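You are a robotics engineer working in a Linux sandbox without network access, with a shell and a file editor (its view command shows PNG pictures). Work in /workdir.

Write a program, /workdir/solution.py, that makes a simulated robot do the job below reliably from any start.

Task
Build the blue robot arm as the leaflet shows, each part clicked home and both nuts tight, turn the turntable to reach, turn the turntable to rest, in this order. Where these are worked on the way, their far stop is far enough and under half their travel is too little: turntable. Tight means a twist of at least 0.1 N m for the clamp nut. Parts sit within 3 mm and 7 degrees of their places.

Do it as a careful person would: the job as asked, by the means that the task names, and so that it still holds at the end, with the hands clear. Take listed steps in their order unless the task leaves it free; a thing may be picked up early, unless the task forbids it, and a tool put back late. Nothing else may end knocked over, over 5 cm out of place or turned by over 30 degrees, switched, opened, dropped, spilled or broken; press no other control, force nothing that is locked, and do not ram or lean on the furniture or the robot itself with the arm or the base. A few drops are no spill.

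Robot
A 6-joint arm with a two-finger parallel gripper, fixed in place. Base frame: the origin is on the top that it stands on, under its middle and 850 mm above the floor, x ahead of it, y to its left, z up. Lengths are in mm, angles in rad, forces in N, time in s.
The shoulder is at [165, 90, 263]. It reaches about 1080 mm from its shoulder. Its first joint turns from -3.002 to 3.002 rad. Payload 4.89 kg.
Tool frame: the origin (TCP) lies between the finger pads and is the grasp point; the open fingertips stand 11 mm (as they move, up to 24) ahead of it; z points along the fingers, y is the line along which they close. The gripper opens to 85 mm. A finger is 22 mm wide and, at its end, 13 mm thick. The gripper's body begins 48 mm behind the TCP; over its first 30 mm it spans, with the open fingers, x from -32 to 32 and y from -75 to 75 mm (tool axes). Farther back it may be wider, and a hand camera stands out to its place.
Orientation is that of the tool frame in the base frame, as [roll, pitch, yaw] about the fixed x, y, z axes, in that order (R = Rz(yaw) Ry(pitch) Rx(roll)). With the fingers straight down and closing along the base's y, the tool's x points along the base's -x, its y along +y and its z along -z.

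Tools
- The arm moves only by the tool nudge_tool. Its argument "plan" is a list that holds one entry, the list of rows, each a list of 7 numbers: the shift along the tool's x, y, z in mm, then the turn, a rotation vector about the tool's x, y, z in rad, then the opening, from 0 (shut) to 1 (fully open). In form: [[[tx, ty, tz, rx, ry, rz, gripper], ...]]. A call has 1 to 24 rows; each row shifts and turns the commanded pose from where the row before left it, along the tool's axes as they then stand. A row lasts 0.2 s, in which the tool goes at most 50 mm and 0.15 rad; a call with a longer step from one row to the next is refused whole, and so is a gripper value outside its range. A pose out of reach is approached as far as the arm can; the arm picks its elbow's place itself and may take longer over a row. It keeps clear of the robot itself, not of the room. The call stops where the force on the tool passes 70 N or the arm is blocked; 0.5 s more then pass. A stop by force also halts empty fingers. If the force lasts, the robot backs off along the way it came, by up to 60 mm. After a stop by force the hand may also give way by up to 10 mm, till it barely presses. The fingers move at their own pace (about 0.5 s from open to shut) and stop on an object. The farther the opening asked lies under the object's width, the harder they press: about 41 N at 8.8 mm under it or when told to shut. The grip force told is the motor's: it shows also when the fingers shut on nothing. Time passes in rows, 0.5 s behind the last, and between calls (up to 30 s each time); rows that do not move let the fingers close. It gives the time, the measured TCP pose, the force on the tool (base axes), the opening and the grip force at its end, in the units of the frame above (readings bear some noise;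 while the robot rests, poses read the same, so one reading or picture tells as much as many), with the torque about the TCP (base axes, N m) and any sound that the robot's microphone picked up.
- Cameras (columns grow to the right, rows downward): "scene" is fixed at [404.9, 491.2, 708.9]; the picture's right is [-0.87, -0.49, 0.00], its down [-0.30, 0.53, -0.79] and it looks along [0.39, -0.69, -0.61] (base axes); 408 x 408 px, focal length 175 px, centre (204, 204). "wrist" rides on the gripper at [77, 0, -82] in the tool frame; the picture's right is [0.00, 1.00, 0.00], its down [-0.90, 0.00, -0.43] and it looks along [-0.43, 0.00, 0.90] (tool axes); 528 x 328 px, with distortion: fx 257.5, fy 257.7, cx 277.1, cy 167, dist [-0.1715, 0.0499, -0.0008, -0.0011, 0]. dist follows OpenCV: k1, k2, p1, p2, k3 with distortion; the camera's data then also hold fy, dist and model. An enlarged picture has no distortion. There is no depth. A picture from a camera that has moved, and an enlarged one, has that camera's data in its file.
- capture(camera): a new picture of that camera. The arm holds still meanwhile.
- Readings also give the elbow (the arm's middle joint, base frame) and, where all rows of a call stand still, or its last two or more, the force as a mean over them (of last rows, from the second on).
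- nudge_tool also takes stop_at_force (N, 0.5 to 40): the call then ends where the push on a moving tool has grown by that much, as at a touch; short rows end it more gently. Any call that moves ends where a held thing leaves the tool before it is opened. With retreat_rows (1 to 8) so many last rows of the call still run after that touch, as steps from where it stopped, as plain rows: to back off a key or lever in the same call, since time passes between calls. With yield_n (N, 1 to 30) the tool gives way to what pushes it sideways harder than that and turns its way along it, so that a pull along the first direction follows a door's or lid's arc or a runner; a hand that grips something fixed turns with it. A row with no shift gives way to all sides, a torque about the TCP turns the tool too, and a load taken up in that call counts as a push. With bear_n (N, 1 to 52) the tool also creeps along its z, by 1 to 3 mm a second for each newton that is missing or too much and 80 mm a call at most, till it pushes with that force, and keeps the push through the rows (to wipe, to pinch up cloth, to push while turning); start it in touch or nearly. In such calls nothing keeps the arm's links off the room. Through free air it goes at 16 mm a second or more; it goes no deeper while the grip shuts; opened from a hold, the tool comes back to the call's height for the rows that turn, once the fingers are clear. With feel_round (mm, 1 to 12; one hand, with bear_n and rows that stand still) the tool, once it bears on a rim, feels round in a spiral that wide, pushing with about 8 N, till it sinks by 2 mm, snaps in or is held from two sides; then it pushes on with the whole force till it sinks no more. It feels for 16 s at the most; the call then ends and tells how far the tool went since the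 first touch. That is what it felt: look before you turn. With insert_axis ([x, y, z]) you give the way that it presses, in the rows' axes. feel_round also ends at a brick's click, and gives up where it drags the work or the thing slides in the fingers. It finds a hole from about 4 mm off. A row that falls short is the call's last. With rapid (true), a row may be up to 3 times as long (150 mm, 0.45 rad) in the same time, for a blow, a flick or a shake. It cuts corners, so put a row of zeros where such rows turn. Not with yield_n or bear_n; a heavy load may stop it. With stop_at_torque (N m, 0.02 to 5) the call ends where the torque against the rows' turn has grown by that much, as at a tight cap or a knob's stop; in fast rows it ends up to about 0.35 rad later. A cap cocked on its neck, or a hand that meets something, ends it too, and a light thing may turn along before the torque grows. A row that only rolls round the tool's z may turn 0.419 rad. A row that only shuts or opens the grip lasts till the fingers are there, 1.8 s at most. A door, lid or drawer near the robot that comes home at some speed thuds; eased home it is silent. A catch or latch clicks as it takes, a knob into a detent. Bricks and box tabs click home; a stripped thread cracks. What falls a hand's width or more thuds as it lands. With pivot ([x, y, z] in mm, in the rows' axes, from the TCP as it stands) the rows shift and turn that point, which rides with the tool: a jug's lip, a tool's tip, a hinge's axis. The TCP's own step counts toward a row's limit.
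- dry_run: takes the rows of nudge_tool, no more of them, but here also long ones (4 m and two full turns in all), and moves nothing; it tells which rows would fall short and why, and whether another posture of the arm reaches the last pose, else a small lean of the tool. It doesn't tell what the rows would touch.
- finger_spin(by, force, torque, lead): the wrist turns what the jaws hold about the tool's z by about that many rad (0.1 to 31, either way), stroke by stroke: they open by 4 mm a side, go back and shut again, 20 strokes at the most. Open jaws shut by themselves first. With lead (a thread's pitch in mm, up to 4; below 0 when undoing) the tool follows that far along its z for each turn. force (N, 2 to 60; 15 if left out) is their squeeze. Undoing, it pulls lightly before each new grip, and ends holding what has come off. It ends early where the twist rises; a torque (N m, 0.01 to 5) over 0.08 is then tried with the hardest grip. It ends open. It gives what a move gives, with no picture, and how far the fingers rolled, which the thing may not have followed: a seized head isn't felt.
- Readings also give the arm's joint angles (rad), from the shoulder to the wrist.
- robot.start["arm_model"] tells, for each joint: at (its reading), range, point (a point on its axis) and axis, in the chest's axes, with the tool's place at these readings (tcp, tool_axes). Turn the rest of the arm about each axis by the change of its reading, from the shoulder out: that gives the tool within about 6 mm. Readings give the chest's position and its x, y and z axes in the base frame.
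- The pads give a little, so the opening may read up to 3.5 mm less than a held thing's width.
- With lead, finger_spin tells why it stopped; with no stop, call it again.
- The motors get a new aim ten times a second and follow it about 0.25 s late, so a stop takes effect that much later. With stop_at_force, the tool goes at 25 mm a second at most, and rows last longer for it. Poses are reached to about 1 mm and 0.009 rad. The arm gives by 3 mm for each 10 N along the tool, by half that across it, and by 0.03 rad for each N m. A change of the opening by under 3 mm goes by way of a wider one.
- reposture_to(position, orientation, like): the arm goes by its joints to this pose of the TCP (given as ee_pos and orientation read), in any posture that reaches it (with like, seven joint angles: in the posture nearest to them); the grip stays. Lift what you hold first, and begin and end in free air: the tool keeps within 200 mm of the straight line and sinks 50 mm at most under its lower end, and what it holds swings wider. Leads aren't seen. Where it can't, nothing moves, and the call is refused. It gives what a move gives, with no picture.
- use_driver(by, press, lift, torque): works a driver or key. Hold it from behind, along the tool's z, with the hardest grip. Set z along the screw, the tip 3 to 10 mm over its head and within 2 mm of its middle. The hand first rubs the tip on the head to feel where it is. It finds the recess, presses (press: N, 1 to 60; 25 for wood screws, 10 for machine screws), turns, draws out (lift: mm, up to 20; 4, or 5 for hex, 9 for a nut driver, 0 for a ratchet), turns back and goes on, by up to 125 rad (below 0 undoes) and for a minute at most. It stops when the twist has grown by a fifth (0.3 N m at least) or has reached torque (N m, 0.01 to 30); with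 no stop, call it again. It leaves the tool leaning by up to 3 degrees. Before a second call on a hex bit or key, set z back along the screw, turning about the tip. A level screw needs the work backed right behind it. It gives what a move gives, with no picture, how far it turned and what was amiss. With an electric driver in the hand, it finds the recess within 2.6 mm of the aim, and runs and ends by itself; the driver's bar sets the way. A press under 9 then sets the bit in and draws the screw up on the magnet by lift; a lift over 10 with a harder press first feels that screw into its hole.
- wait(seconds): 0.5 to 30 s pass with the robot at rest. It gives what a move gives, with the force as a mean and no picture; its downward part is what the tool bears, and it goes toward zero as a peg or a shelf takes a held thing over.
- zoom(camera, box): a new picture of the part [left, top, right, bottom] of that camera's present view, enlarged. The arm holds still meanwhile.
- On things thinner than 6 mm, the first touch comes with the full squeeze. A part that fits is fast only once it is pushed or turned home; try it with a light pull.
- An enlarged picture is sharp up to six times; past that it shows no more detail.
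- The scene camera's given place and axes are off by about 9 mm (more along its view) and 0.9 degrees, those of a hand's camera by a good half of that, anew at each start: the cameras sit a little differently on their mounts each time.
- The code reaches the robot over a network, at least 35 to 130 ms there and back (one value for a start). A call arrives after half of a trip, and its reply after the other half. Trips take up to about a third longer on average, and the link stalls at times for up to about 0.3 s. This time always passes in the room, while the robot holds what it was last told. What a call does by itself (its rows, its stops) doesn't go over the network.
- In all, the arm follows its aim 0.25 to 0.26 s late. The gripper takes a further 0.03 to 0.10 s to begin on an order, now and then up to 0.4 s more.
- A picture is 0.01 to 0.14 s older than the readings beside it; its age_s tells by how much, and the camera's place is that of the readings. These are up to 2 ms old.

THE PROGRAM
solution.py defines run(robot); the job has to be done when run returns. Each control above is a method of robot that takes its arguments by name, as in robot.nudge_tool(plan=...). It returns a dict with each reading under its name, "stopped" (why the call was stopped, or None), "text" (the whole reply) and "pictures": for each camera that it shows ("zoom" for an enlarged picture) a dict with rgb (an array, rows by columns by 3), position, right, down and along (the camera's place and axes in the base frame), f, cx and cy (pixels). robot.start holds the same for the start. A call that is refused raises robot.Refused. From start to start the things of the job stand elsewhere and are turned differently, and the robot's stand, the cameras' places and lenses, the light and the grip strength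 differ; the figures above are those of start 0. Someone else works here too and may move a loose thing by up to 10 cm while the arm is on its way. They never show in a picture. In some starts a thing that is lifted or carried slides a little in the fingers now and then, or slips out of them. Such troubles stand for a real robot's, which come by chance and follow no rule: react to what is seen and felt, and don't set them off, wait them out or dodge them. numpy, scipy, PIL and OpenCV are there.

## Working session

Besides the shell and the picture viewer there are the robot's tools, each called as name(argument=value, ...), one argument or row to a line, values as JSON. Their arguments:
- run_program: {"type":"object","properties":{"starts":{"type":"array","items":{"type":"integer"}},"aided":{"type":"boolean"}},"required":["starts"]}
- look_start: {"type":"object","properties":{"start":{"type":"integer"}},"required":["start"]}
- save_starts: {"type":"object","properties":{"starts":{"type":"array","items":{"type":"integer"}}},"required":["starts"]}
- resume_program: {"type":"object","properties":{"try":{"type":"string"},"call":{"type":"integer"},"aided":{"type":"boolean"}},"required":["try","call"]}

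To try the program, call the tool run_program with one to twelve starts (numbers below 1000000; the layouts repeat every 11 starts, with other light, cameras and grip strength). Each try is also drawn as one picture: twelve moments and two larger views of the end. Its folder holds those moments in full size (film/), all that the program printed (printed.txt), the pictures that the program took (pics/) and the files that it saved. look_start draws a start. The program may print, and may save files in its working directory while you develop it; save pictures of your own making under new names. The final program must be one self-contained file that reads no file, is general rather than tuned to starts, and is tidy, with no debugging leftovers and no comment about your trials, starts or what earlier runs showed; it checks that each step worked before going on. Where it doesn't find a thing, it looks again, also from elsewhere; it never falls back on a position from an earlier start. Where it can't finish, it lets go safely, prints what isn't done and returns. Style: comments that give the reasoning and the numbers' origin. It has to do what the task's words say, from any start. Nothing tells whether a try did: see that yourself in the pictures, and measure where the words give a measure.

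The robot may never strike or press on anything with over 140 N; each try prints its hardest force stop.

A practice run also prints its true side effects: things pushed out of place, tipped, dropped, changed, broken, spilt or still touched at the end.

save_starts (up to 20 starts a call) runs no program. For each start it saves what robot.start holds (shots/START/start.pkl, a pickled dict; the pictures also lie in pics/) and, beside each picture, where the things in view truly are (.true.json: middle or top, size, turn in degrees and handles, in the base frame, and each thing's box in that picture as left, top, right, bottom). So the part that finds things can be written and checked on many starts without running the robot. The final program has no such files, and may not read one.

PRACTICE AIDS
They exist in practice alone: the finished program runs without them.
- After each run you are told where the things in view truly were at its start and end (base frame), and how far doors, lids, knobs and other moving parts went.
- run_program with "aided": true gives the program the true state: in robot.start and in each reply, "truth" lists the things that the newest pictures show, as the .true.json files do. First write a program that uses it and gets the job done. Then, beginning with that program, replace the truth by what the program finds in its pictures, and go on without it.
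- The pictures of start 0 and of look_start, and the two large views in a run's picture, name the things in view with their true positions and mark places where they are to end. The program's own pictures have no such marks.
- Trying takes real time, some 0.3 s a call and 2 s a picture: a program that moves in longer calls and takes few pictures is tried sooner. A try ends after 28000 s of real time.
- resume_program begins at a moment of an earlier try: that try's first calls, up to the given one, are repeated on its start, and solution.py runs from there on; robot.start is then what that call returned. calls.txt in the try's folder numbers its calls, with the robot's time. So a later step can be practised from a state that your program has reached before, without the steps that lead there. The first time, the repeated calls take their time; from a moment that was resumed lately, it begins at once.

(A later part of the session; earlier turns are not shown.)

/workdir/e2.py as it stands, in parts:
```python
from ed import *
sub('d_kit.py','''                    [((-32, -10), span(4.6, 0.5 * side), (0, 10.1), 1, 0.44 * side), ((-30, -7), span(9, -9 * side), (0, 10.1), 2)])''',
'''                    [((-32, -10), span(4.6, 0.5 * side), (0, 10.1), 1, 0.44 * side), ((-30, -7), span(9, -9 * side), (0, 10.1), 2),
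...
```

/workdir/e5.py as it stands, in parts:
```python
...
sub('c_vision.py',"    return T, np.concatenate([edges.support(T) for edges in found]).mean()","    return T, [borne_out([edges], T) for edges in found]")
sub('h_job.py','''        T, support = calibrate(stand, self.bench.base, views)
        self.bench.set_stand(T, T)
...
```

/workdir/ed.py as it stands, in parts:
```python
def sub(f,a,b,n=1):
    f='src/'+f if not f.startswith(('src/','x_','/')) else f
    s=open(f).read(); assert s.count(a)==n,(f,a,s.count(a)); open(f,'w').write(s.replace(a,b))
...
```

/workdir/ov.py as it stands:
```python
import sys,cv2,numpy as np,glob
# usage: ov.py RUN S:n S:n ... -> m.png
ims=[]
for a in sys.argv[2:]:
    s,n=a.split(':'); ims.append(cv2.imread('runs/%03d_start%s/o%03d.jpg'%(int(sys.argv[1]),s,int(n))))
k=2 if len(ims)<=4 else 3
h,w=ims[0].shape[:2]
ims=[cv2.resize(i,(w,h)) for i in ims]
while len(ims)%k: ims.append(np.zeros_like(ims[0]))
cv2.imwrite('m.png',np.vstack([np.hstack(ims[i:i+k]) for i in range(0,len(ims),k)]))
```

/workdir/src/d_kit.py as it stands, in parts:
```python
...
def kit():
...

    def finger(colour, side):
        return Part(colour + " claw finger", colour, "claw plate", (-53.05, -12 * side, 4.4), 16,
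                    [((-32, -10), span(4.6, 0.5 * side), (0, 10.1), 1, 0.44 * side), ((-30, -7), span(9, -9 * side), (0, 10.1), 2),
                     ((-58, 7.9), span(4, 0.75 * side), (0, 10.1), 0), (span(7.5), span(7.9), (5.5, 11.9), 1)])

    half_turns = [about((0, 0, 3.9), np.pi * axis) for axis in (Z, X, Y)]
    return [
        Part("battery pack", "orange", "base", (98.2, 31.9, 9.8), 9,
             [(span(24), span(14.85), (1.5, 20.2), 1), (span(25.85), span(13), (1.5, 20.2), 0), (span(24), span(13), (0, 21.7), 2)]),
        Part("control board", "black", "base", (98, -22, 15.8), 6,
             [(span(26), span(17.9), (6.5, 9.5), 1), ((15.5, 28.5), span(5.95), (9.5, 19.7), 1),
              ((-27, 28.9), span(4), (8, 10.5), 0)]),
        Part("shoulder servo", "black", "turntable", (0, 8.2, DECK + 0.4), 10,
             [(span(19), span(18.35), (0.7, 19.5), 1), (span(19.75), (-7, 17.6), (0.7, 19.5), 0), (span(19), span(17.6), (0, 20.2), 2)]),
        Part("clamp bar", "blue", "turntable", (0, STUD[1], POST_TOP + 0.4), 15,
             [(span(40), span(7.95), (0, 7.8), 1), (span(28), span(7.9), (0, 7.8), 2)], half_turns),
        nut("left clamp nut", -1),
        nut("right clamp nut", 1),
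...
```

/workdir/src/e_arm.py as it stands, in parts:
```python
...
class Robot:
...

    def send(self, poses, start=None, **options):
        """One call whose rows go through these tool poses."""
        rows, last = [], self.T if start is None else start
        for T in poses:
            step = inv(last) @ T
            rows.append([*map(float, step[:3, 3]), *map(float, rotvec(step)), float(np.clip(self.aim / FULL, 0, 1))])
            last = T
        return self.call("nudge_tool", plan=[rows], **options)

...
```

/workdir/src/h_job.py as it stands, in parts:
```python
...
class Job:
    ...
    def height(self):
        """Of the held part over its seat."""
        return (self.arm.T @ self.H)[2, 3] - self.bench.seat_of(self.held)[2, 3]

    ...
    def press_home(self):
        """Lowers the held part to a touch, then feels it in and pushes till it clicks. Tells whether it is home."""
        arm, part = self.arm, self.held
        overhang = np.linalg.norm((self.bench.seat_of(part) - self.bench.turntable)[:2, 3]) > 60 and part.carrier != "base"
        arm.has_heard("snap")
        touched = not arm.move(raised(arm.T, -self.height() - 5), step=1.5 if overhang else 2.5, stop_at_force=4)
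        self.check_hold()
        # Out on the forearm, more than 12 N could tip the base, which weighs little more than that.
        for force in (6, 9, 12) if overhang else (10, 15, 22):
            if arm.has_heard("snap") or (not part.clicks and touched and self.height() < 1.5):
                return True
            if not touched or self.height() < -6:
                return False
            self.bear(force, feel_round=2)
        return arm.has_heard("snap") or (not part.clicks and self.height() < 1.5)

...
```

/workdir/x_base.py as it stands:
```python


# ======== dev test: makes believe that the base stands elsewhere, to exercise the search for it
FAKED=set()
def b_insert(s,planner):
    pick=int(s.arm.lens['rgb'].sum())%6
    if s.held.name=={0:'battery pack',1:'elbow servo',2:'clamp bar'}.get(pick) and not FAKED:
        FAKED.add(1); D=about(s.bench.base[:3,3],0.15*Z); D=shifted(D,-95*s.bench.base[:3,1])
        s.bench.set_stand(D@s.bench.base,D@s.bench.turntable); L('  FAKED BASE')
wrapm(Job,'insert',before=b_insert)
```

```bash
cd /workdir && python3 ov.py 28 34:64 42:60 && sed -n 150,166p runs/028_start34/log.txt | cut -c1-220; echo; sed -n 140,160p runs/028_start42/log.txt | cut -c1-220
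```

```text
1092 == green claw finger  rt 1410 cpu 166
1100   examine 0.39 [ 601.2 -691.7    8.1][   0.3   -0.  -109.9] moved 0.5 0.01 ['o61', 'o62']
1100   search 2 {'green cla': 0.39}
1100   take w9.2+12 tip[-19.  -8.   4.] dir[ 0.  0. -1.] lean 0 roll 0.4 cost 3.2 seat 
1115   holds w9.3 37N [-0.8  0.   0.5][ 0.   0.2 -0. ]
1124   regard 0.22 0.40 drift 0.4 [-0.5 -0.7 -0.3][-0.  -0.2  0.2] 
1124   track 0.37 [0.4 0.3 0. ][0.  0.  0.4] angle -0.4 ['o63']
1133      nudge_ {'stop_at_force': 4} h=0.0 F [ 1.8 -2.4 -0.5] w9.3 ['heard: snap', 'stopped in row 15: force']
1133   home True [-0.3 -0.6  0. ][ 0.2 -0.3  0.3]
1136   sits green claw finger False 0.10 0.59 [ 0.8 -3.8 -0.1][ 0.8 -0.5  1. ] ['o64']
1144   track 0.50 [-0.2 -0.2  0. ][0.  0.  1.5] angle 0.9 ['o65', 'o66']
1144   sits battery pack True 0.38 0.39 [-0.6  0.5  0.3][2.2 1.2 0.5] 
1144   sits control board True 0.42 0.43 [-0.6  0.   0.1][0.8 0.3 0.2] 
1144   sits shoulder servo True 0.26 0.28 [ 0.3 -0.2  0. ][ 1.  -0.7  0.3] 
1144   sits clamp bar True 0.46 0.44 [0.  0.6 0.7][ 1.7  0.3 -0. ] 
1144   sits left clamp nut True 0.48 0.54 [0.4 0.1 0.7][ 3.3 -0.1 -3.9] 
1144   sits right clamp nut True 0.40 0.43 [0.  0.6 0.6][1.5 0.7 1.5] 

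1178   sits claw servo True 0.63 0.64 [-0.2  0.1  0.2][0.6 1.  0.4] ['o56']
1178 == green claw finger  rt 1561 cpu 197
1188   examine 0.49 [972.  -39.6   0.1][  0.1  -0.1 139.8] moved 0.4 0.00 ['o57', 'o58']
1188   take w9.2+12 tip[-23. -10.   8.] dir[-0.5 -0.2 -0.9] lean 30 roll 0.1 cost 8.1 seat 
1204   holds w9.4 30N [-0.2  0.   0.5][-0.   0.1  0. ]
1214   regard 0.34 0.38 drift 0.4 [ 0.2 -0.1  0.1][ 0.2 -0.1  0.1] 
1214   track 0.60 [-0.2 -0.6  0. ][ 0.   0.  -0.2] angle -0.6 ['o59']
1223      nudge_ {'stop_at_force': 4} h=-0.2 F [-0.4 -1.   0.1] w9.4 ['heard: snap', 'stopped in row 15: force']
1223   home True [-0.3 -0.2 -0.2][-0.1 -0.   0. ]
1227   sits green claw finger False 0.13 0.56 [ 1.2 -3.8  0.4][ 0.7 -0.5  1.2] ['o60']
1241   track 0.53 [0.7 0.3 0. ][0.  0.  0.9] angle 0.5 ['o61', 'o62']
1241   sits battery pack True 0.36 0.39 [-0.4  0.5  1.1][2.4 0.8 0.1] 
1241   sits control board True 0.45 0.46 [-0.7 -0.   0.1][ 0.5 -0.1  0.7] 
1241   sits shoulder servo True 0.33 0.34 [ 0.2 -0.6  0.1][-1.1 -1.3  1. ] 
1241   sits clamp bar True 0.48 0.48 [0.5 0.2 0.4][ 1.9  0.4 -0.6] 
1241   sits left clamp nut True 0.54 0.58 [-0.1 -0.   0.4][ 1.9  1.1 -1.9] 
1241   sits right clamp nut True 0.41 0.43 [-0.2  0.7  0.5][1.6 0.5 0.2] 
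1256   track 0.38 [-0.6  0.1  0. ][0.  0.  0.6] angle 1.1 ['o63', 'o64']
1256   sits upper arm True 0.26 0.28 [ 1.3 -0.9 -1.2][-0.2 -0.6 -1.1] 
1256   sits elbow servo True 0.19 0.21 [ 0.8  0.3 -0.8][ 0.7 -0.2 -1.1] 
1256   sits servo clip True 0.67 0.70 [ 1.2 -0.4 -0.5][-0.1 -1.2 -0.9] 
```

View /workdir/m.png

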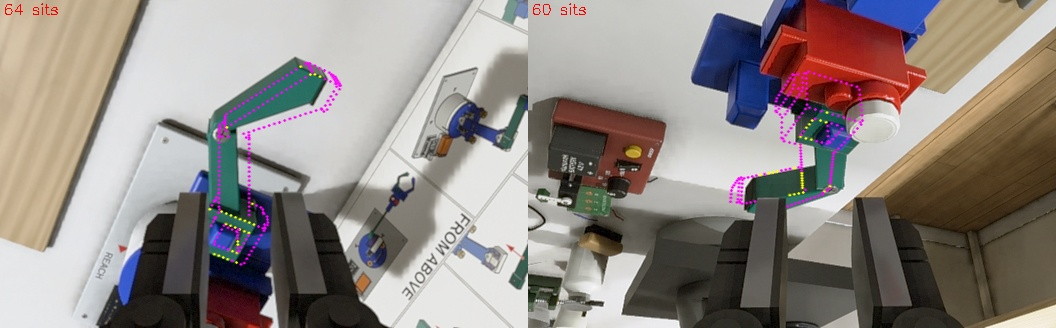

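```bash
cd /workdir && python3 - <<'E'
from ed import *
sub('d_kit.py','(98.2, 31.9, 9.8), 9,','(97.8, 31.9, 10.2), 9,')
sub('d_kit.py','(98, -22, 15.8), 6,','(97.4, -22.2, 15.8), 6,')
sub('h_job.py','touched and self.height() < 1.5)','touched and self.height() < 2.5)')
sub('h_job.py','(not part.clicks and self.height() < 1.5)','(not part.clicks and self.height() < 2.5)')
sub('e_arm.py','def send(self, poses, start=None, **options):','def send(self, poses, **options):')
sub('e_arm.py','rows, last = [], self.T if start is None else start','rows, last = [], self.T')
E
grep -n "send(" src/*.py x_log.py; ./mk.sh x_log.py x_base.py; python3 -c "import solution"
```

```text
src/e_arm.py:133:    def send(self, poses, **options):
src/e_arm.py:145:            self.send(poses[i:i + 24], **options)
src/e_arm.py:167:        self.send([self.T])
src/h_job.py:363:        self.arm.send([self.arm.T] * 3, bear_n=force, insert_axis=[float(v) for v in -self.arm.T[2, :3]], **options)
src/h_job.py:412:            arm.send([arm.T @ pose(turn=0.025 * k * Z) for k in range(1, 25)], stop_at_torque=TIGHT_TWIST)
```

run_program(
  starts=[43,44,45,46,47,48,49,50,51,52,53],
)

```text
start 43: the program ran to its end; ended at 1332 s after 701 calls; force stops 0; side effects: none; picture: runs/029_start43/film.png
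truly, at the start (base frame, mm): robot arm base middle [885.0, 205.0, 31.0], turned 0.0 degrees; clamp bar middle [415.0, 101.0, 4.0], turned 61.0 degrees; control board middle [896.0, 52.0, 18.0], turned 88.0 degrees; battery pack middle [909.0, -60.0, 19.0], turned -65.0 degrees; shoulder servo middle [515.0, 112.0, 23.0], turned 102.0 degrees; clamp nut middle [618.0, 29.0, 15.0], turned 132.0 degrees; clamp nut middle [466.0, -59.0, 8.0], turned -84.0 degrees; upper arm middle [521.0, -11.0, 27.0], turned -45.0 degrees; elbow servo middle [419.0, -20.0, 18.0], turned -21.0 degrees; servo clip middle [723.0, 127.0, 13.0], turned 21.0 degrees; forearm middle [726.0, -52.0, 28.0], turned 55.0 degrees; claw plate middle [820.0, -14.0, 19.0], turned -100.0 degrees; claw servo middle [645.0, 125.0, 15.0], turned 156.0 degrees; turntable middle [869.0, 208.0, 68.0], turned to 0.0 degrees (shut 0.0, open 120.0); fifth-lowest-row far-left drawer middle [441.0, 619.0, 262.0], slid to 0.0 (shut 0.0, open 118.0); relays drawer middle [441.0, 619.0, 307.0], slid to 0.0 (shut 0.0, open 118.0)
truly, at the end (base frame, mm): robot arm base middle [884.0, 205.0, 31.0], turned 0.0 degrees; clamp bar middle [869.0, 221.0, 93.0], turned -1.0 degrees; control board middle [967.0, 183.0, 26.0], turned 0.0 degrees; battery pack middle [966.0, 237.0, 21.0], turned 0.0 degrees; shoulder servo middle [868.0, 207.0, 88.0], turned 0.0 degrees; clamp nut middle [834.0, 221.0, 104.0], turned 112.0 degrees; clamp nut middle [902.0, 221.0, 104.0], turned 109.0 degrees; upper arm middle [848.0, 198.0, 145.0], turned -1.0 degrees; elbow servo middle [846.0, 193.0, 209.0], turned 0.0 degrees; servo clip middle [846.0, 207.0, 199.0], turned 180.0 degrees; forearm middle [788.0, 176.0, 228.0],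 turned -1.0 degrees; claw plate middle [711.0, 177.0, 242.0], turned -1.0 degrees; claw servo middle [711.0, 177.0, 251.0], turned -1.0 degrees; claw finger middle [659.0, 195.0, 242.0], turned -1.0 degrees; claw finger middle [659.0, 161.0, 242.0], turned -2.0 degrees; turntable middle [868.0, 208.0, 68.0], turned to 0.0 degrees (shut 0.0, open 120.0)
truly, parts that move: turntable turns from 0 (shut) to 120 (open) degrees: 0 at the start, 0 to 120 on the way, 0 at the end; fifth-lowest-row far-left drawer slides from 0 (shut) to 118 (open) mm: 0 at the start, 0 to 0 on the way, 0 at the end; relays drawer slides from 0 (shut) to 118 (open) mm: 0 at the start, 0 to 0 on the way, 0 at the end; boards drawer slides from 0 (shut) to 118 (open) mm: 0 at the start, 0 to 0 on the way, 0 at the end; sweep button slides from 0 (shut) to 3 (open) mm: -0 at the start, -0 to -0 on the way, -0 at the end; servo tester switch turns from -12 (shut) to 12 (open) degrees: -12 at the start, -12 to -12 on the way, -12 at the end; proto drawer slides from 0 (shut) to 118 (open) mm: 0 at the start, 0 to 0 on the way, 0 at the end; motors drawer slides from 0 (shut) to 118 (open) mm: 0 at the start, 0 to 0 on the way, 0 at the end
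The arm is built, and was turned to REACH and back to REST.

start 44: the program ran to its end; ended at 1251 s after 664 calls; force stops 0; side effects: none; picture: runs/029_start44/film.png
truly, at the start (base frame, mm): robot arm base middle [885.0, 205.0, 31.0], turned 0.0 degrees; clamp bar middle [700.0, 71.0, 12.0], turned -3.0 degrees; control board middle [996.0, 20.0, 10.0], turned -62.0 degrees; battery pack middle [919.0, -79.0, 19.0], turned 81.0 degrees; shoulder servo middle [604.0, 106.0, 24.0], turned -144.0 degrees; clamp nut middle [541.0, 5.0, 15.0], turned 59.0 degrees; upper arm middle [486.0, 73.0, 25.0], turned 153.0 degrees; elbow servo middle [601.0, -9.0, 26.0], turned -5.0 degrees; servo clip middle [467.0, -48.0, 17.0], turned 9.0 degrees; forearm middle [661.0, -100.0, 20.0], turned 179.0 degrees; claw plate middle [812.0, 56.0, 19.0], turned 3.0 degrees; claw finger middle [809.0, -78.0, 14.0], turned 131.0 degrees; claw finger middle [744.0, -17.0, 14.0], turned -4.0 degrees; turntable middle [869.0, 208.0, 68.0], turned to 0.0 degrees (shut 0.0, open 120.0)
truly, at the end (base frame, mm): robot arm base middle [884.0, 206.0, 31.0], turned 0.0 degrees; clamp bar middle [869.0, 221.0, 93.0], turned 0.0 degrees; control board middle [967.0, 184.0, 26.0], turned 0.0 degrees; battery pack middle [966.0, 238.0, 22.0], turned 0.0 degrees; shoulder servo middle [868.0, 207.0, 88.0], turned 0.0 degrees; clamp nut middle [902.0, 222.0, 104.0], turned -156.0 degrees; clamp nut middle [834.0, 221.0, 104.0], turned 57.0 degrees; upper arm middle [848.0, 199.0, 145.0], turned 0.0 degrees; elbow servo middle [846.0, 193.0, 209.0], turned 0.0 degrees; servo clip middle [846.0, 208.0, 199.0], turned 179.0 degrees; forearm middle [788.0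, 176.0, 228.0], turned -1.0 degrees; claw plate middle [711.0, 177.0, 242.0], turned -1.0 degrees; claw servo middle [711.0, 177.0, 251.0], turned -1.0 degrees; claw finger middle [659.0, 196.0, 242.0], turned -2.0 degrees; claw finger middle [659.0, 161.0, 242.0], turned -2.0 degrees; turntable middle [868.0, 209.0, 68.0], turned to 0.0 degrees (shut 0.0, open 120.0)
truly, parts that move: turntable turns from 0 (shut) to 120 (open) degrees: 0 at the start, 0 to 120 on the way, 0 at the end; proto drawer slides from 0 (shut) to 118 (open) mm: 0 at the start, 0 to 0 on the way, 0 at the end; fifth-lowest-row far-right drawer slides from 0 (shut) to 118 (open) mm: 4 at the start, 4 to 4 on the way, 4 at the end; sweep button slides from 0 (shut) to 3 (open) mm: -0 at the start, -0 to -0 on the way, -0 at the end; servo tester switch turns from -12 (shut) to 12 (open) degrees: -12 at the start, -12 to -12 on the way, -12 at the end; motors drawer slides from 0 (shut) to 118 (open) mm: 0 at the start, 0 to 0 on the way, 0 at the end
The arm is built, and was turned to REACH and back to REST.

start 45: the program ran to its end; ended at 1546 s after 817 calls; force stops 0; side effects: none; picture: runs/029_start45/film.png
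truly, at the start (base frame, mm): robot arm base middle [771.0, -481.0, 31.0], turned -45.0 degrees; clamp bar middle [785.0, -751.0, 4.0], turned -66.0 degrees; control board middle [737.0, -610.0, 10.0], turned 165.0 degrees; battery pack middle [565.0, -559.0, 19.0], turned 1.0 degrees; shoulder servo middle [486.0, -331.0, 24.0], turned -15.0 degrees; clamp nut middle [645.0, -617.0, 15.0], turned 176.0 degrees; clamp nut middle [482.0, -534.0, 15.0], turned 172.0 degrees; upper arm middle [317.0, -308.0, 19.0], turned -70.0 degrees; elbow servo middle [363.0, -204.0, 18.0], turned 167.0 degrees; servo clip middle [268.0, -263.0, 13.0], turned -83.0 degrees; forearm middle [380.0, -513.0, 26.0], turned 157.0 degrees; claw plate middle [563.0, -437.0, 19.0], turned 170.0 degrees; claw finger middle [359.0, -365.0, 14.0], turned 122.0 degrees; claw finger middle [605.0, -666.0, 14.0], turned -110.0 degrees; turntable middle [762.0, -467.0, 68.0], turned to 0.0 degrees (shut 0.0, open 120.0); plywood parts board middle [506.0, -499.0, 12.0], turned -45.0 degrees
truly, at the end (base frame, mm): robot arm base middle [770.0, -480.0, 31.0], turned -45.0 degrees; clamp bar middle [771.0, -457.0, 93.0], turned -46.0 degrees; control board middle [813.0, -554.0, 26.0], turned -45.0 degrees; battery pack middle [851.0, -515.0, 22.0], turned -45.0 degrees; shoulder servo middle [760.0, -467.0, 88.0], turned -46.0 degrees; clamp nut middle [746.0, -433.0, 104.0], turned 118.0 degrees; clamp nut middle [794.0, -481.0, 104.0], turned 158.0 degrees; upper arm middle [740.0, -459.0, 145.0], turned -46.0 degrees; elbow servo middle [734.0, -461.0, 209.0], turned -45.0 degrees; servo clip middle [745.0, -451.0, 199.0], turned -46.0 degrees; forearm middle [682.0, -432.0, 228.0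], turned -46.0 degrees; claw plate middle [628.0, -377.0, 242.0], turned -46.0 degrees; claw servo middle [628.0, -377.0, 251.0], turned -46.0 degrees; claw finger middle [604.0, -327.0, 242.0], turned -46.0 degrees; claw finger middle [580.0, -351.0, 242.0], turned -46.0 degrees; turntable middle [761.0, -466.0, 68.0], turned to 0.0 degrees (shut 0.0, open 120.0)
truly, parts that move: turntable turns from 0 (shut) to 120 (open) degrees: 0 at the start, 0 to 120 on the way, 0 at the end; boards drawer slides from 0 (shut) to 118 (open) mm: 0 at the start, 0 to 0 on the way, 0 at the end; fifth-lowest-row far-right drawer slides from 0 (shut) to 118 (open) mm: 4 at the start, 4 to 4 on the way, 4 at the end; sweep button slides from 0 (shut) to 3 (open) mm: -0 at the start, -0 to -0 on the way, -0 at the end
control board: it slipped out of the fingers
right clamp nut: it has slid too far in the fingers to be spun
The arm is built, and was turned to REACH and back to REST.

start 46: the program ran to its end; ended at 1498 s after 744 calls; force stops 0; side effects: none; picture: runs/029_start46/film.png
truly, at the start (base frame, mm): robot arm base middle [885.0, 205.0, 31.0], turned 0.0 degrees; clamp bar middle [447.0, -101.0, 4.0], turned -5.0 degrees; control board middle [914.0, 78.0, 18.0], turned -80.0 degrees; battery pack middle [861.0, -67.0, 19.0], turned 19.0 degrees; shoulder servo middle [426.0, 126.0, 19.0], turned 71.0 degrees; clamp nut middle [592.0, -109.0, 7.0], turned -123.0 degrees; upper arm middle [521.0, 110.0, 23.0], turned 91.0 degrees; elbow servo middle [584.0, 62.0, 26.0], turned -168.0 degrees; forearm middle [505.0, -35.0, 28.0], turned -30.0 degrees; claw plate middle [830.0, 70.0, 19.0], turned 148.0 degrees; claw finger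 middle [696.0, -15.0, 14.0], turned 24.0 degrees; claw finger middle [735.0, 118.0, 11.0], turned 83.0 degrees; turntable middle [869.0, 208.0, 68.0], turned to 0.0 degrees (shut 0.0, open 120.0); small capacitor middle [433.0, 572.0, 261.0], turned 0.0 degrees; small capacitor middle [452.0, 576.0, 261.0], turned 0.0 degrees; micro servo middle [441.0, 574.0, 211.0], turned 35.0 degrees
truly, at the end (base frame, mm): robot arm base middle [884.0, 206.0, 31.0], turned 0.0 degrees; clamp bar middle [868.0, 222.0, 93.0], turned 0.0 degrees; control board middle [967.0, 184.0, 26.0], turned 1.0 degrees; battery pack middle [966.0, 238.0, 22.0], turned 0.0 degrees; shoulder servo middle [868.0, 207.0, 88.0], turned 0.0 degrees; clamp nut middle [834.0, 221.0, 104.0], turned 57.0 degrees; clamp nut middle [902.0, 222.0, 104.0], turned -78.0 degrees; upper arm middle [848.0, 198.0, 145.0], turned 0.0 degrees; elbow servo middle [606.0, 110.0, 17.0], turned -158.0 degrees; servo clip middle [664.0, 186.0, 7.0], turned -56.0 degrees; forearm middle [670.0, 107.0, 23.0], turned -158.0 degrees; claw plate middle [745.0, 128.0, 23.0], turned -158.0 degrees; claw servo middle [748.0, 122.0, 17.0], turned -158.0 degrees; claw finger middle [696.0, -15.0, 14.0], turned 24.0 degrees; claw finger middle [806.0, 0.0, 14.0], turned 57.0 degrees; turntable middle [868.0, 209.0, 68.0], turned to 0.0 degrees (shut 0.0, open 120.0)
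truly, parts that move: turntable turns from 0 (shut) to 120 (open) degrees: 0 at the start, 0 to 0.8 on the way, 0 at the end; boards drawer slides from 0 (shut) to 118 (open) mm: 0 at the start, 0 to 0 on the way, 0 at the end; proto drawer slides from 0 (shut) to 118 (open) mm: 0 at the start, 0 to 0 on the way, 0 at the end; third-lowest-row far-right drawer slides from 0 (shut) to 118 (open) mm: 0 at the start, 0 to 0 on the way, 0 at the end; fifth-lowest-row far-right drawer slides from 0 (shut) to 118 (open) mm: 4 at the start, 4 to 4 on the way, 4 at the end; sweep button slides from 0 (shut) to 3 (open) mm: -0 at the start, -0 to -0 on the way, -0 at the end; servo tester switch turns from -12 (shut) to 12 (open) degrees: -12 at the start, -12 to -12 on the way, -12 at the end; servo angle dial turns from -90 (shut) to 90 (open) degrees: -0 at the start, -0 to -0 on the way, -0 at the end
green claw finger: it no longer lies where it did
green claw finger: no free way was found
green claw finger: no free way was found
green claw finger: it did not go into its seat
Giving up the base is no longer to be found
Not done: the green claw finger is not in; the blue claw finger is not in; the turntable was not turned to REACH; the turntable was not turned back to REST.

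start 47: the program ran to its end; ended at 1483 s after 737 calls; force stops 0; side effects: none; picture: runs/029_start47/film.png
truly, at the start (base frame, mm): robot arm base middle [771.0, -481.0, 31.0], turned -45.0 degrees; clamp bar middle [552.0, -410.0, 11.0], turned 29.0 degrees; control board middle [595.0, -583.0, 18.0], turned 61.0 degrees; battery pack middle [567.0, -658.0, 19.0], turned 131.0 degrees; shoulder servo middle [476.0, -607.0, 25.0], turned 137.0 degrees; clamp nut middle [533.0, -507.0, 15.0], turned 121.0 degrees; clamp nut middle [285.0, -224.0, 7.0], turned -34.0 degrees; upper arm middle [352.0, -327.0, 25.0], turned -2.0 degrees; elbow servo middle [490.0, -346.0, 24.0], turned 173.0 degrees; servo clip middle [494.0, -472.0, 21.0], turned 35.0 degrees; forearm middle [372.0, -434.0, 28.0], turned 62.0 degrees; claw plate middle [835.0, -706.0, 11.0], turned 170.0 degrees; claw servo middle [614.0, -436.0, 15.0], turned -63.0 degrees; claw finger middle [735.0, -653.0, 6.0], turned -55.0 degrees; claw finger middle [664.0, -537.0, 14.0], turned 177.0 degrees; turntable middle [762.0, -467.0, 68.0], turned to 0.0 degrees (shut 0.0, open 120.0)
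truly, at the end (base frame, mm): robot arm base middle [771.0, -480.0, 31.0], turned -45.0 degrees; clamp bar middle [771.0, -458.0, 93.0], turned -45.0 degrees; control board middle [814.0, -554.0, 26.0], turned -45.0 degrees; battery pack middle [852.0, -515.0, 21.0], turned -44.0 degrees; shoulder servo middle [761.0, -467.0, 88.0], turned -45.0 degrees; clamp nut middle [747.0, -433.0, 104.0], turned 116.0 degrees; clamp nut middle [795.0, -481.0, 104.0], turned -19.0 degrees; upper arm middle [741.0, -459.0, 145.0], turned -45.0 degrees; elbow servo middle [735.0, -462.0, 209.0], turned -45.0 degrees; servo clip middle [745.0, -452.0, 199.0], turned 135.0 degrees; forearm middle [682.0, -433.0, 228.0], turned -46.0 degrees; claw plate middle [628.0, -378.0, 242.0], turned -46.0 degrees; claw servo middle [628.0, -378.0, 251.0], turned -46.0 degrees; claw finger middle [604.0, -328.0, 242.0], turned -46.0 degrees; claw finger middle [580.0, -352.0, 242.0], turned -45.0 degrees; turntable middle [762.0, -466.0, 68.0], turned to 0.0 degrees (shut 0.0, open 120.0)
truly, parts that move: turntable turns from 0 (shut) to 120 (open) degrees: 0 at the start, 0 to 120 on the way, 0 at the end
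elbow servo: it slipped out of the fingers
The arm is built, and was turned to REACH and back to REST.

start 48: the program ran to its end; ended at 1360 s after 713 calls; force stops 0; side effects: none; picture: runs/029_start48/film.png
truly, at the start (base frame, mm): robot arm base middle [885.0, 205.0, 31.0], turned 0.0 degrees; clamp bar middle [719.0, 1.0, 12.0], turned -143.0 degrees; control board middle [674.0, 128.0, 10.0], turned 13.0 degrees; battery pack middle [1052.0, -49.0, 11.0], turned -68.0 degrees; shoulder servo middle [811.0, -84.0, 27.0], turned -88.0 degrees; clamp nut middle [748.0, -110.0, 7.0], turned -57.0 degrees; upper arm middle [459.0, 78.0, 23.0], turned 79.0 degrees; elbow servo middle [418.0, 21.0, 18.0], turned -163.0 degrees; servo clip middle [568.0, -16.0, 21.0], turned -152.0 degrees; forearm middle [632.0, -118.0, 7.0], turned -165.0 degrees; claw plate middle [1022.0, 65.0, 11.0], turned -161.0 degrees; claw servo middle [803.0, 9.0, 23.0], turned 121.0 degrees; claw finger middle [974.0, -27.0, 6.0], turned -7.0 degrees; claw finger middle [848.0, 71.0, 14.0], turned 73.0 degrees; turntable middle [869.0, 208.0, 68.0], turned to 0.0 degrees (shut 0.0, open 120.0); plywood parts board middle [710.0, 5.0, 12.0], turned 0.0 degrees
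truly, at the end (base frame, mm): robot arm base middle [884.0, 205.0, 31.0], turned 0.0 degrees; clamp bar middle [869.0, 221.0, 93.0], turned 180.0 degrees; control board middle [968.0, 183.0, 26.0], turned 0.0 degrees; battery pack middle [966.0, 237.0, 22.0], turned 0.0 degrees; shoulder servo middle [868.0, 207.0, 88.0], turned 0.0 degrees; clamp nut middle [834.0, 221.0, 104.0], turned 61.0 degrees; clamp nut middle [902.0, 221.0, 104.0], turned -24.0 degrees; upper arm middle [848.0, 199.0, 145.0], turned -1.0 degrees; elbow servo middle [846.0, 193.0, 209.0], turned 0.0 degrees; servo clip middle [846.0, 208.0, 199.0], turned -1.0 degrees; forearm middle [788.0, 176.0, 228.0], turned -1.0 degrees; claw plate middle [711.0, 177.0, 242.0], turned 0.0 degrees; claw servo middle [711.0, 177.0, 251.0], turned -1.0 degrees; claw finger middle [659.0, 195.0, 242.0], turned -1.0 degrees; claw finger middle [659.0, 161.0, 242.0], turned -1.0 degrees; turntable middle [868.0, 208.0, 68.0], turned to 0.0 degrees (shut 0.0, open 120.0)
truly, parts that move: turntable turns from 0 (shut) to 120 (open) degrees: 0 at the start, 0 to 120 on the way, 0 at the end; servo angle dial turns from -90 (shut) to 90 (open) degrees: -0 at the start, -0 to -0 on the way, -0 at the end
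The arm is built, and was turned to REACH and back to REST.

start 49: the program ran to its end; ended at 1305 s after 701 calls; force stops 0; side effects: none; picture: runs/029_start49/film.png
truly, at the start (base frame, mm): robot arm base middle [885.0, 205.0, 31.0], turned 0.0 degrees; clamp bar middle [1030.0, 37.0, 4.0], turned 98.0 degrees; control board middle [896.0, 52.0, 18.0], turned 88.0 degrees; battery pack middle [927.0, -17.0, 19.0], turned 38.0 degrees; shoulder servo middle [574.0, 106.0, 25.0], turned 32.0 degrees; clamp nut middle [859.0, -95.0, 7.0], turned -144.0 degrees; clamp nut middle [482.0, 123.0, 7.0], turned 177.0 degrees; upper arm middle [670.0, 117.0, 23.0], turned -54.0 degrees; elbow servo middle [700.0, -16.0, 26.0], turned -65.0 degrees; servo clip middle [447.0, 41.0, 13.0], turned -170.0 degrees; forearm middle [697.0, -97.0, 20.0], turned 175.0 degrees; claw plate middle [793.0, 76.0, 19.0], turned 163.0 degrees; claw finger middle [525.0, -13.0, 14.0], turned -70.0 degrees; claw finger middle [805.0, -52.0, 14.0], turned 0.0 degrees; turntable middle [869.0, 208.0, 68.0], turned to 0.0 degrees (shut 0.0, open 120.0)
truly, at the end (base frame, mm): robot arm base middle [884.0, 205.0, 31.0], turned 0.0 degrees; clamp bar middle [868.0, 221.0, 93.0], turned -180.0 degrees; control board middle [968.0, 184.0, 26.0], turned 0.0 degrees; battery pack middle [966.0, 238.0, 22.0], turned 1.0 degrees; shoulder servo middle [868.0, 207.0, 88.0], turned 0.0 degrees; clamp nut middle [902.0, 221.0, 104.0], turned -69.0 degrees; clamp nut middle [834.0, 221.0, 104.0], turned 171.0 degrees; upper arm middle [848.0, 198.0, 145.0], turned 0.0 degrees; elbow servo middle [846.0, 193.0, 209.0], turned 0.0 degrees; servo clip middle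 [846.0, 207.0, 199.0], turned 0.0 degrees; forearm middle [788.0, 176.0, 228.0], turned -1.0 degrees; claw plate middle [711.0, 177.0, 242.0], turned -1.0 degrees; claw servo middle [711.0, 177.0, 251.0], turned -1.0 degrees; claw finger middle [659.0, 196.0, 242.0], turned -1.0 degrees; claw finger middle [658.0, 161.0, 242.0], turned 0.0 degrees; turntable middle [868.0, 208.0, 68.0], turned to 0.0 degrees (shut 0.0, open 120.0)
truly, parts that move: turntable turns from 0 (shut) to 120 (open) degrees: 0 at the start, 0 to 120 on the way, 0 at the end; servo angle dial turns from -90 (shut) to 90 (open) degrees: -0 at the start, -0 to -0 on the way, -0 at the end; motors drawer slides from 0 (shut) to 118 (open) mm: 0 at the start, 0 to 0 on the way, 0 at the end
clamp bar: the fingers shut to 0 mm on it, not to 16
blue claw finger: it slipped out of the fingers
The arm is built, and was turned to REACH and back to REST.

start 50: the program ran to its end; ended at 1248 s after 675 calls; force stops 0; side effects: none; picture: runs/029_start50/film.png
truly, at the start (base frame, mm): robot arm base middle [959.0, 208.0, 31.0], turned -2.0 degrees; clamp bar middle [486.0, 129.0, 4.0], turned -40.0 degrees; control board middle [908.0, 88.0, 18.0], turned -145.0 degrees; battery pack middle [899.0, -88.0, 18.0], turned -49.0 degrees; shoulder servo middle [594.0, 83.0, 27.0], turned -51.0 degrees; clamp nut middle [516.0, 24.0, 15.0], turned 14.0 degrees; clamp nut middle [947.0, 29.0, 7.0], turned 97.0 degrees; upper arm middle [714.0, -48.0, 27.0], turned -24.0 degrees; elbow servo middle [437.0, 13.0, 18.0], turned 30.0 degrees; servo clip middle [410.0, -50.0, 13.0], turned 177.0 degrees; forearm middle [628.0, -50.0, 28.0], turned 176.0 degrees; claw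 plate middle [812.0, 52.0, 19.0], turned 90.0 degrees; claw finger middle [922.0, -21.0, 14.0], turned 7.0 degrees; claw finger middle [805.0, -52.0, 14.0], turned 0.0 degrees; turntable middle [943.0, 212.0, 68.0], turned to 0.0 degrees (shut 0.0, open 120.0); battery pack middle [288.0, 241.0, 46.0], turned 0.0 degrees
truly, at the end (base frame, mm): robot arm base middle [916.0, 199.0, 31.0], turned -2.0 degrees; clamp bar middle [901.0, 216.0, 93.0], turned -3.0 degrees; control board middle [998.0, 175.0, 26.0], turned -2.0 degrees; battery pack middle [999.0, 229.0, 21.0], turned -2.0 degrees; shoulder servo middle [900.0, 201.0, 88.0], turned -2.0 degrees; clamp nut middle [867.0, 217.0, 104.0], turned -56.0 degrees; clamp nut middle [934.0, 215.0, 104.0], turned 74.0 degrees; upper arm middle [880.0, 194.0, 145.0], turned -3.0 degrees; elbow servo middle [878.0, 188.0, 209.0], turned -2.0 degrees; servo clip middle [878.0, 203.0, 199.0], turned -2.0 degrees; forearm middle [819.0, 173.0, 228.0], turned -2.0 degrees; claw plate middle [742.0, 176.0, 242.0], turned -3.0 degrees; claw servo middle [742.0, 176.0, 251.0], turned -2.0 degrees; claw finger middle [691.0, 196.0, 242.0], turned -3.0 degrees; claw finger middle [689.0, 161.0, 242.0], turned -2.0 degrees; turntable middle [900.0, 203.0, 68.0], turned to 0.0 degrees (shut 0.0, open 120.0)
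truly, parts that move: turntable turns from 0 (shut) to 120 (open) degrees: 0 at the start, 0 to 120 on the way, 0 at the end; motors drawer slides from 0 (shut) to 118 (open) mm: 0 at the start, 0 to 0 on the way, 0 at the end
The arm is built, and was turned to REACH and back to REST.

start 51: the program ran to its end; ended at 847 s after 404 calls; force stops 0; side effects: arm fore on the floor; picture: runs/029_start51/film.png
truly, at the start (base frame, mm): robot arm base middle [867.0, 200.0, 31.0], turned -3.0 degrees; control board middle [965.0, 53.0, 10.0], turned 121.0 degrees; battery pack middle [619.0, -89.0, 18.0], turned 79.0 degrees; shoulder servo middle [519.0, 128.0, 19.0], turned 85.0 degrees; upper arm middle [421.0, 69.0, 27.0], turned 110.0 degrees; elbow servo middle [358.0, -35.0, 18.0], turned -103.0 degrees; servo clip middle [555.0, -46.0, 21.0], turned 121.0 degrees; forearm middle [719.0, -85.0, 28.0], turned -164.0 degrees; claw plate middle [712.0, 56.0, 19.0], turned 3.0 degrees; claw servo middle [459.0, -100.0, 15.0], turned -61.0 degrees; claw finger middle [722.0, 0.0, 14.0], turned 179.0 degrees; claw finger middle [604.0, 105.0, 10.0], turned -167.0 degrees; turntable middle [851.0, 204.0, 68.0], turned to 0.0 degrees (shut 0.0, open 120.0); robot arm leaflet middle [562.0, 409.0, 133.0], turned -1.0 degrees; fifth-lowest-row third-from-left drawer middle [461.0, 619.0, 262.0], slid to 0.0 (shut 0.0, open 118.0); gears drawer middle [461.0, 619.0, 307.0], slid to 0.0 (shut 0.0, open 118.0)
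truly, at the end (base frame, mm): robot arm base middle [867.0, 200.0, 31.0], turned -3.0 degrees; clamp bar middle [859.0, 41.0, 9.0], turned -179.0 degrees; control board middle [965.0, 53.0, 10.0], turned 121.0 degrees; battery pack middle [611.0, 4.0, 19.0], turned -61.0 degrees; shoulder servo middle [519.0, 128.0, 19.0], turned 85.0 degrees; clamp nut middle [798.0, 4.0, 15.0], turned 179.0 degrees; upper arm middle [421.0, 69.0, 27.0], turned 110.0 degrees; elbow servo middle [358.0, -35.0, 18.0], turned -103.0 degrees; servo clip middle [555.0, -46.0, 21.0], turned 121.0 degrees; claw plate middle [712.0, 56.0, 19.0], turned 3.0 degrees; claw servo middle [459.0, -100.0, 15.0], turned -61.0 degrees; claw finger middle [722.0, 0.0, 14.0], turned 179.0 degrees; claw finger middle [604.0, 106.0, 10.0], turned -167.0 degrees; turntable middle [851.0, 204.0, 68.0], turned to 0.0 degrees (shut 0.0, open 120.0); plywood parts board middle [610.0, 5.0, 12.0], turned 0.0 degrees
truly, parts that move: turntable turns from 0 (shut) to 120 (open) degrees: 0 at the start, 0 to 0 on the way, 0 at the end; fifth-lowest-row third-from-left drawer slides from 0 (shut) to 118 (open) mm: 0 at the start, 0 to 0 on the way, 0 at the end; gears drawer slides from 0 (shut) to 118 (open) mm: 0 at the start, 0 to 0 on the way, 0 at the end; wire drawer slides from 0 (shut) to 118 (open) mm: 0 at the start, 0 to 0 on the way, 0 at the end; caps drawer slides from 0 (shut) to 118 (open) mm: 0 at the start, 0 to 0 on the way, 0 at the end; motors drawer slides from 0 (shut) to 118 (open) mm: 0 at the start, 0 to 0 on the way, 0 at the end; proto drawer slides from 0 (shut) to 118 (open) mm: 0 at the start, 0 to 0 on the way, 0 at the end; fifth-lowest-row far-right drawer slides from 0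 (shut) to 118 (open) mm: 4 at the start, 4 to 4 on the way, 4 at the end
battery pack: it slipped out of the fingers
battery pack: it slipped out of the fingers
Giving up the battery pack could not be put in
Not done: the battery pack is not in; the control board is not in; the shoulder servo is not in; the clamp bar is not in; the left clamp nut is not in; the right clamp nut is not in; the upper arm is not in; the elbow servo is not in; the servo clip is not in; the forearm is not in; the claw plate is not in; the claw servo is not in; the green claw finger is not in; the blue claw finger is not in; the turntable was not turned to REACH; the turntable was not turned back to REST.

start 52: the program ran to its end; ended at 1535 s after 831 calls; force stops 0; side effects: none; picture: runs/029_start52/film.png
truly, at the start (base frame, mm): robot arm base middle [885.0, 205.0, 31.0], turned 0.0 degrees; clamp bar middle [562.0, -51.0, 12.0], turned -64.0 degrees; control board middle [877.0, 53.0, 18.0], turned 63.0 degrees; battery pack middle [962.0, 33.0, 15.0], turned 16.0 degrees; shoulder servo middle [575.0, 131.0, 19.0], turned 166.0 degrees; clamp nut middle [726.0, 52.0, 15.0], turned 46.0 degrees; clamp nut middle [995.0, 100.0, 7.0], turned -125.0 degrees; upper arm middle [685.0, 97.0, 27.0], turned -71.0 degrees; elbow servo middle [460.0, 131.0, 18.0], turned 163.0 degrees; servo clip middle [876.0, -69.0, 17.0], turned -112.0 degrees; forearm middle [429.0, -34.0, 20.0], turned -138.0 degrees; claw plate middle [1075.0, 20.0, 11.0], turned 25.0 degrees; claw servo middle [796.0, 93.0, 23.0], turned 43.0 degrees; claw finger middle [713.0, -58.0, 14.0], turned 0.0 degrees; claw finger middle [822.0, -67.0, 14.0], turned -114.0 degrees; turntable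 middle [869.0, 208.0, 68.0], turned to 0.0 degrees (shut 0.0, open 120.0)
truly, at the end (base frame, mm): robot arm base middle [884.0, 205.0, 31.0], turned 0.0 degrees; clamp bar middle [869.0, 221.0, 93.0], turned 0.0 degrees; control board middle [967.0, 183.0, 26.0], turned 0.0 degrees; battery pack middle [966.0, 237.0, 22.0], turned 0.0 degrees; shoulder servo middle [868.0, 207.0, 88.0], turned -1.0 degrees; clamp nut middle [834.0, 221.0, 104.0], turned 25.0 degrees; clamp nut middle [902.0, 221.0, 104.0], turned 144.0 degrees; upper arm middle [848.0, 198.0, 145.0], turned 0.0 degrees; elbow servo middle [846.0, 193.0, 209.0], turned 0.0 degrees; servo clip middle [846.0, 207.0, 199.0], turned -1.0 degrees; forearm middle [788.0, 176.0, 228.0], turned -1.0 degrees; claw plate middle [711.0, 177.0, 242.0], turned -1.0 degrees; claw servo middle [711.0, 177.0, 251.0], turned -1.0 degrees; claw finger middle [659.0, 195.0, 242.0], turned 0.0 degrees; claw finger middle [658.0, 161.0, 242.0], turned -1.0 degrees; turntable middle [868.0, 208.0, 68.0], turned to 0.0 degrees (shut 0.0, open 120.0)
truly, parts that move: turntable turns from 0 (shut) to 120 (open) degrees: 0 at the start, 0 to 120 on the way, 0 at the end
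elbow servo: it slipped out of the fingers
forearm: it slipped out of the fingers
forearm: it slipped out of the fingers
The arm is built, and was turned to REACH and back to REST.

start 53: the program ran to its end; ended at 1377 s after 689 calls; force stops 0; side effects: none; picture: runs/029_start53/film.png
truly, at the start (base frame, mm): robot arm base middle [885.0, 205.0, 31.0], turned 0.0 degrees; clamp bar middle [703.0, 108.0, 10.0], turned 70.0 degrees; control board middle [1037.0, 71.0, 10.0], turned 175.0 degrees; battery pack middle [889.0, -93.0, 17.0], turned 43.0 degrees; shoulder servo middle [500.0, -73.0, 27.0], turned 164.0 degrees; clamp nut middle [411.0, -20.0, 7.0], turned 136.0 degrees; upper arm middle [444.0, 58.0, 23.0], turned -119.0 degrees; elbow servo middle [601.0, -9.0, 26.0], turned -5.0 degrees; forearm middle [596.0, -109.0, 10.0], turned 152.0 degrees; claw plate middle [863.0, 44.0, 19.0], turned 88.0 degrees; claw servo middle [816.0, 112.0, 15.0], turned 81.0 degrees; claw finger middle [756.0, -3.0, 14.0], turned 4.0 degrees; claw finger middle [994.0, -52.0, 6.0], turned 140.0 degrees; turntable middle [869.0, 208.0, 68.0], turned to 0.0 degrees (shut 0.0, open 120.0); plywood parts board middle [710.0, 5.0, 12.0], turned 0.0 degrees
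truly, at the end (base frame, mm): robot arm base middle [884.0, 206.0, 31.0], turned 0.0 degrees; clamp bar middle [868.0, 222.0, 93.0], turned 0.0 degrees; control board middle [967.0, 184.0, 26.0], turned 0.0 degrees; battery pack middle [966.0, 238.0, 21.0], turned 0.0 degrees; shoulder servo middle [868.0, 207.0, 88.0], turned 0.0 degrees; clamp nut middle [902.0, 222.0, 104.0], turned 7.0 degrees; clamp nut middle [834.0, 222.0, 104.0], turned 133.0 degrees; upper arm middle [848.0, 199.0, 145.0], turned 0.0 degrees; elbow servo middle [846.0, 193.0, 209.0], turned 0.0 degrees; servo clip middle [846.0, 208.0, 199.0], turned 0.0 degrees; forearm middle [788.0, 175.0, 228.0], turned 1.0 degrees; claw plate middle [711.0, 174.0, 242.0], turned 0.0 degrees; claw servo middle [711.0, 174.0, 251.0], turned 1.0 degrees; claw finger middle [659.0, 191.0, 242.0], turned 0.0 degrees; claw finger middle [659.0, 157.0, 242.0], turned 1.0 degrees; turntable middle [868.0, 209.0, 68.0], turned to 0.0 degrees (shut 0.0, open 120.0)
truly, parts that move: turntable turns from 0 (shut) to 120 (open) degrees: 0 at the start, 0 to 120 on the way, 0 at the end; proto drawer slides from 0 (shut) to 118 (open) mm: 0 at the start, 0 to 0 on the way, 0 at the end; fifth-lowest-row far-right drawer slides from 0 (shut) to 118 (open) mm: 4 at the start, 4 to 4 on the way, 4 at the end; servo tester switch turns from -12 (shut) to 12 (open) degrees: -12 at the start, -12 to -12 on the way, -12 at the end; servo angle dial turns from -90 (shut) to 90 (open) degrees: -0 at the start, -0 to -0 on the way, -0 at the end
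The arm is built, and was turned to REACH and back to REST.
```

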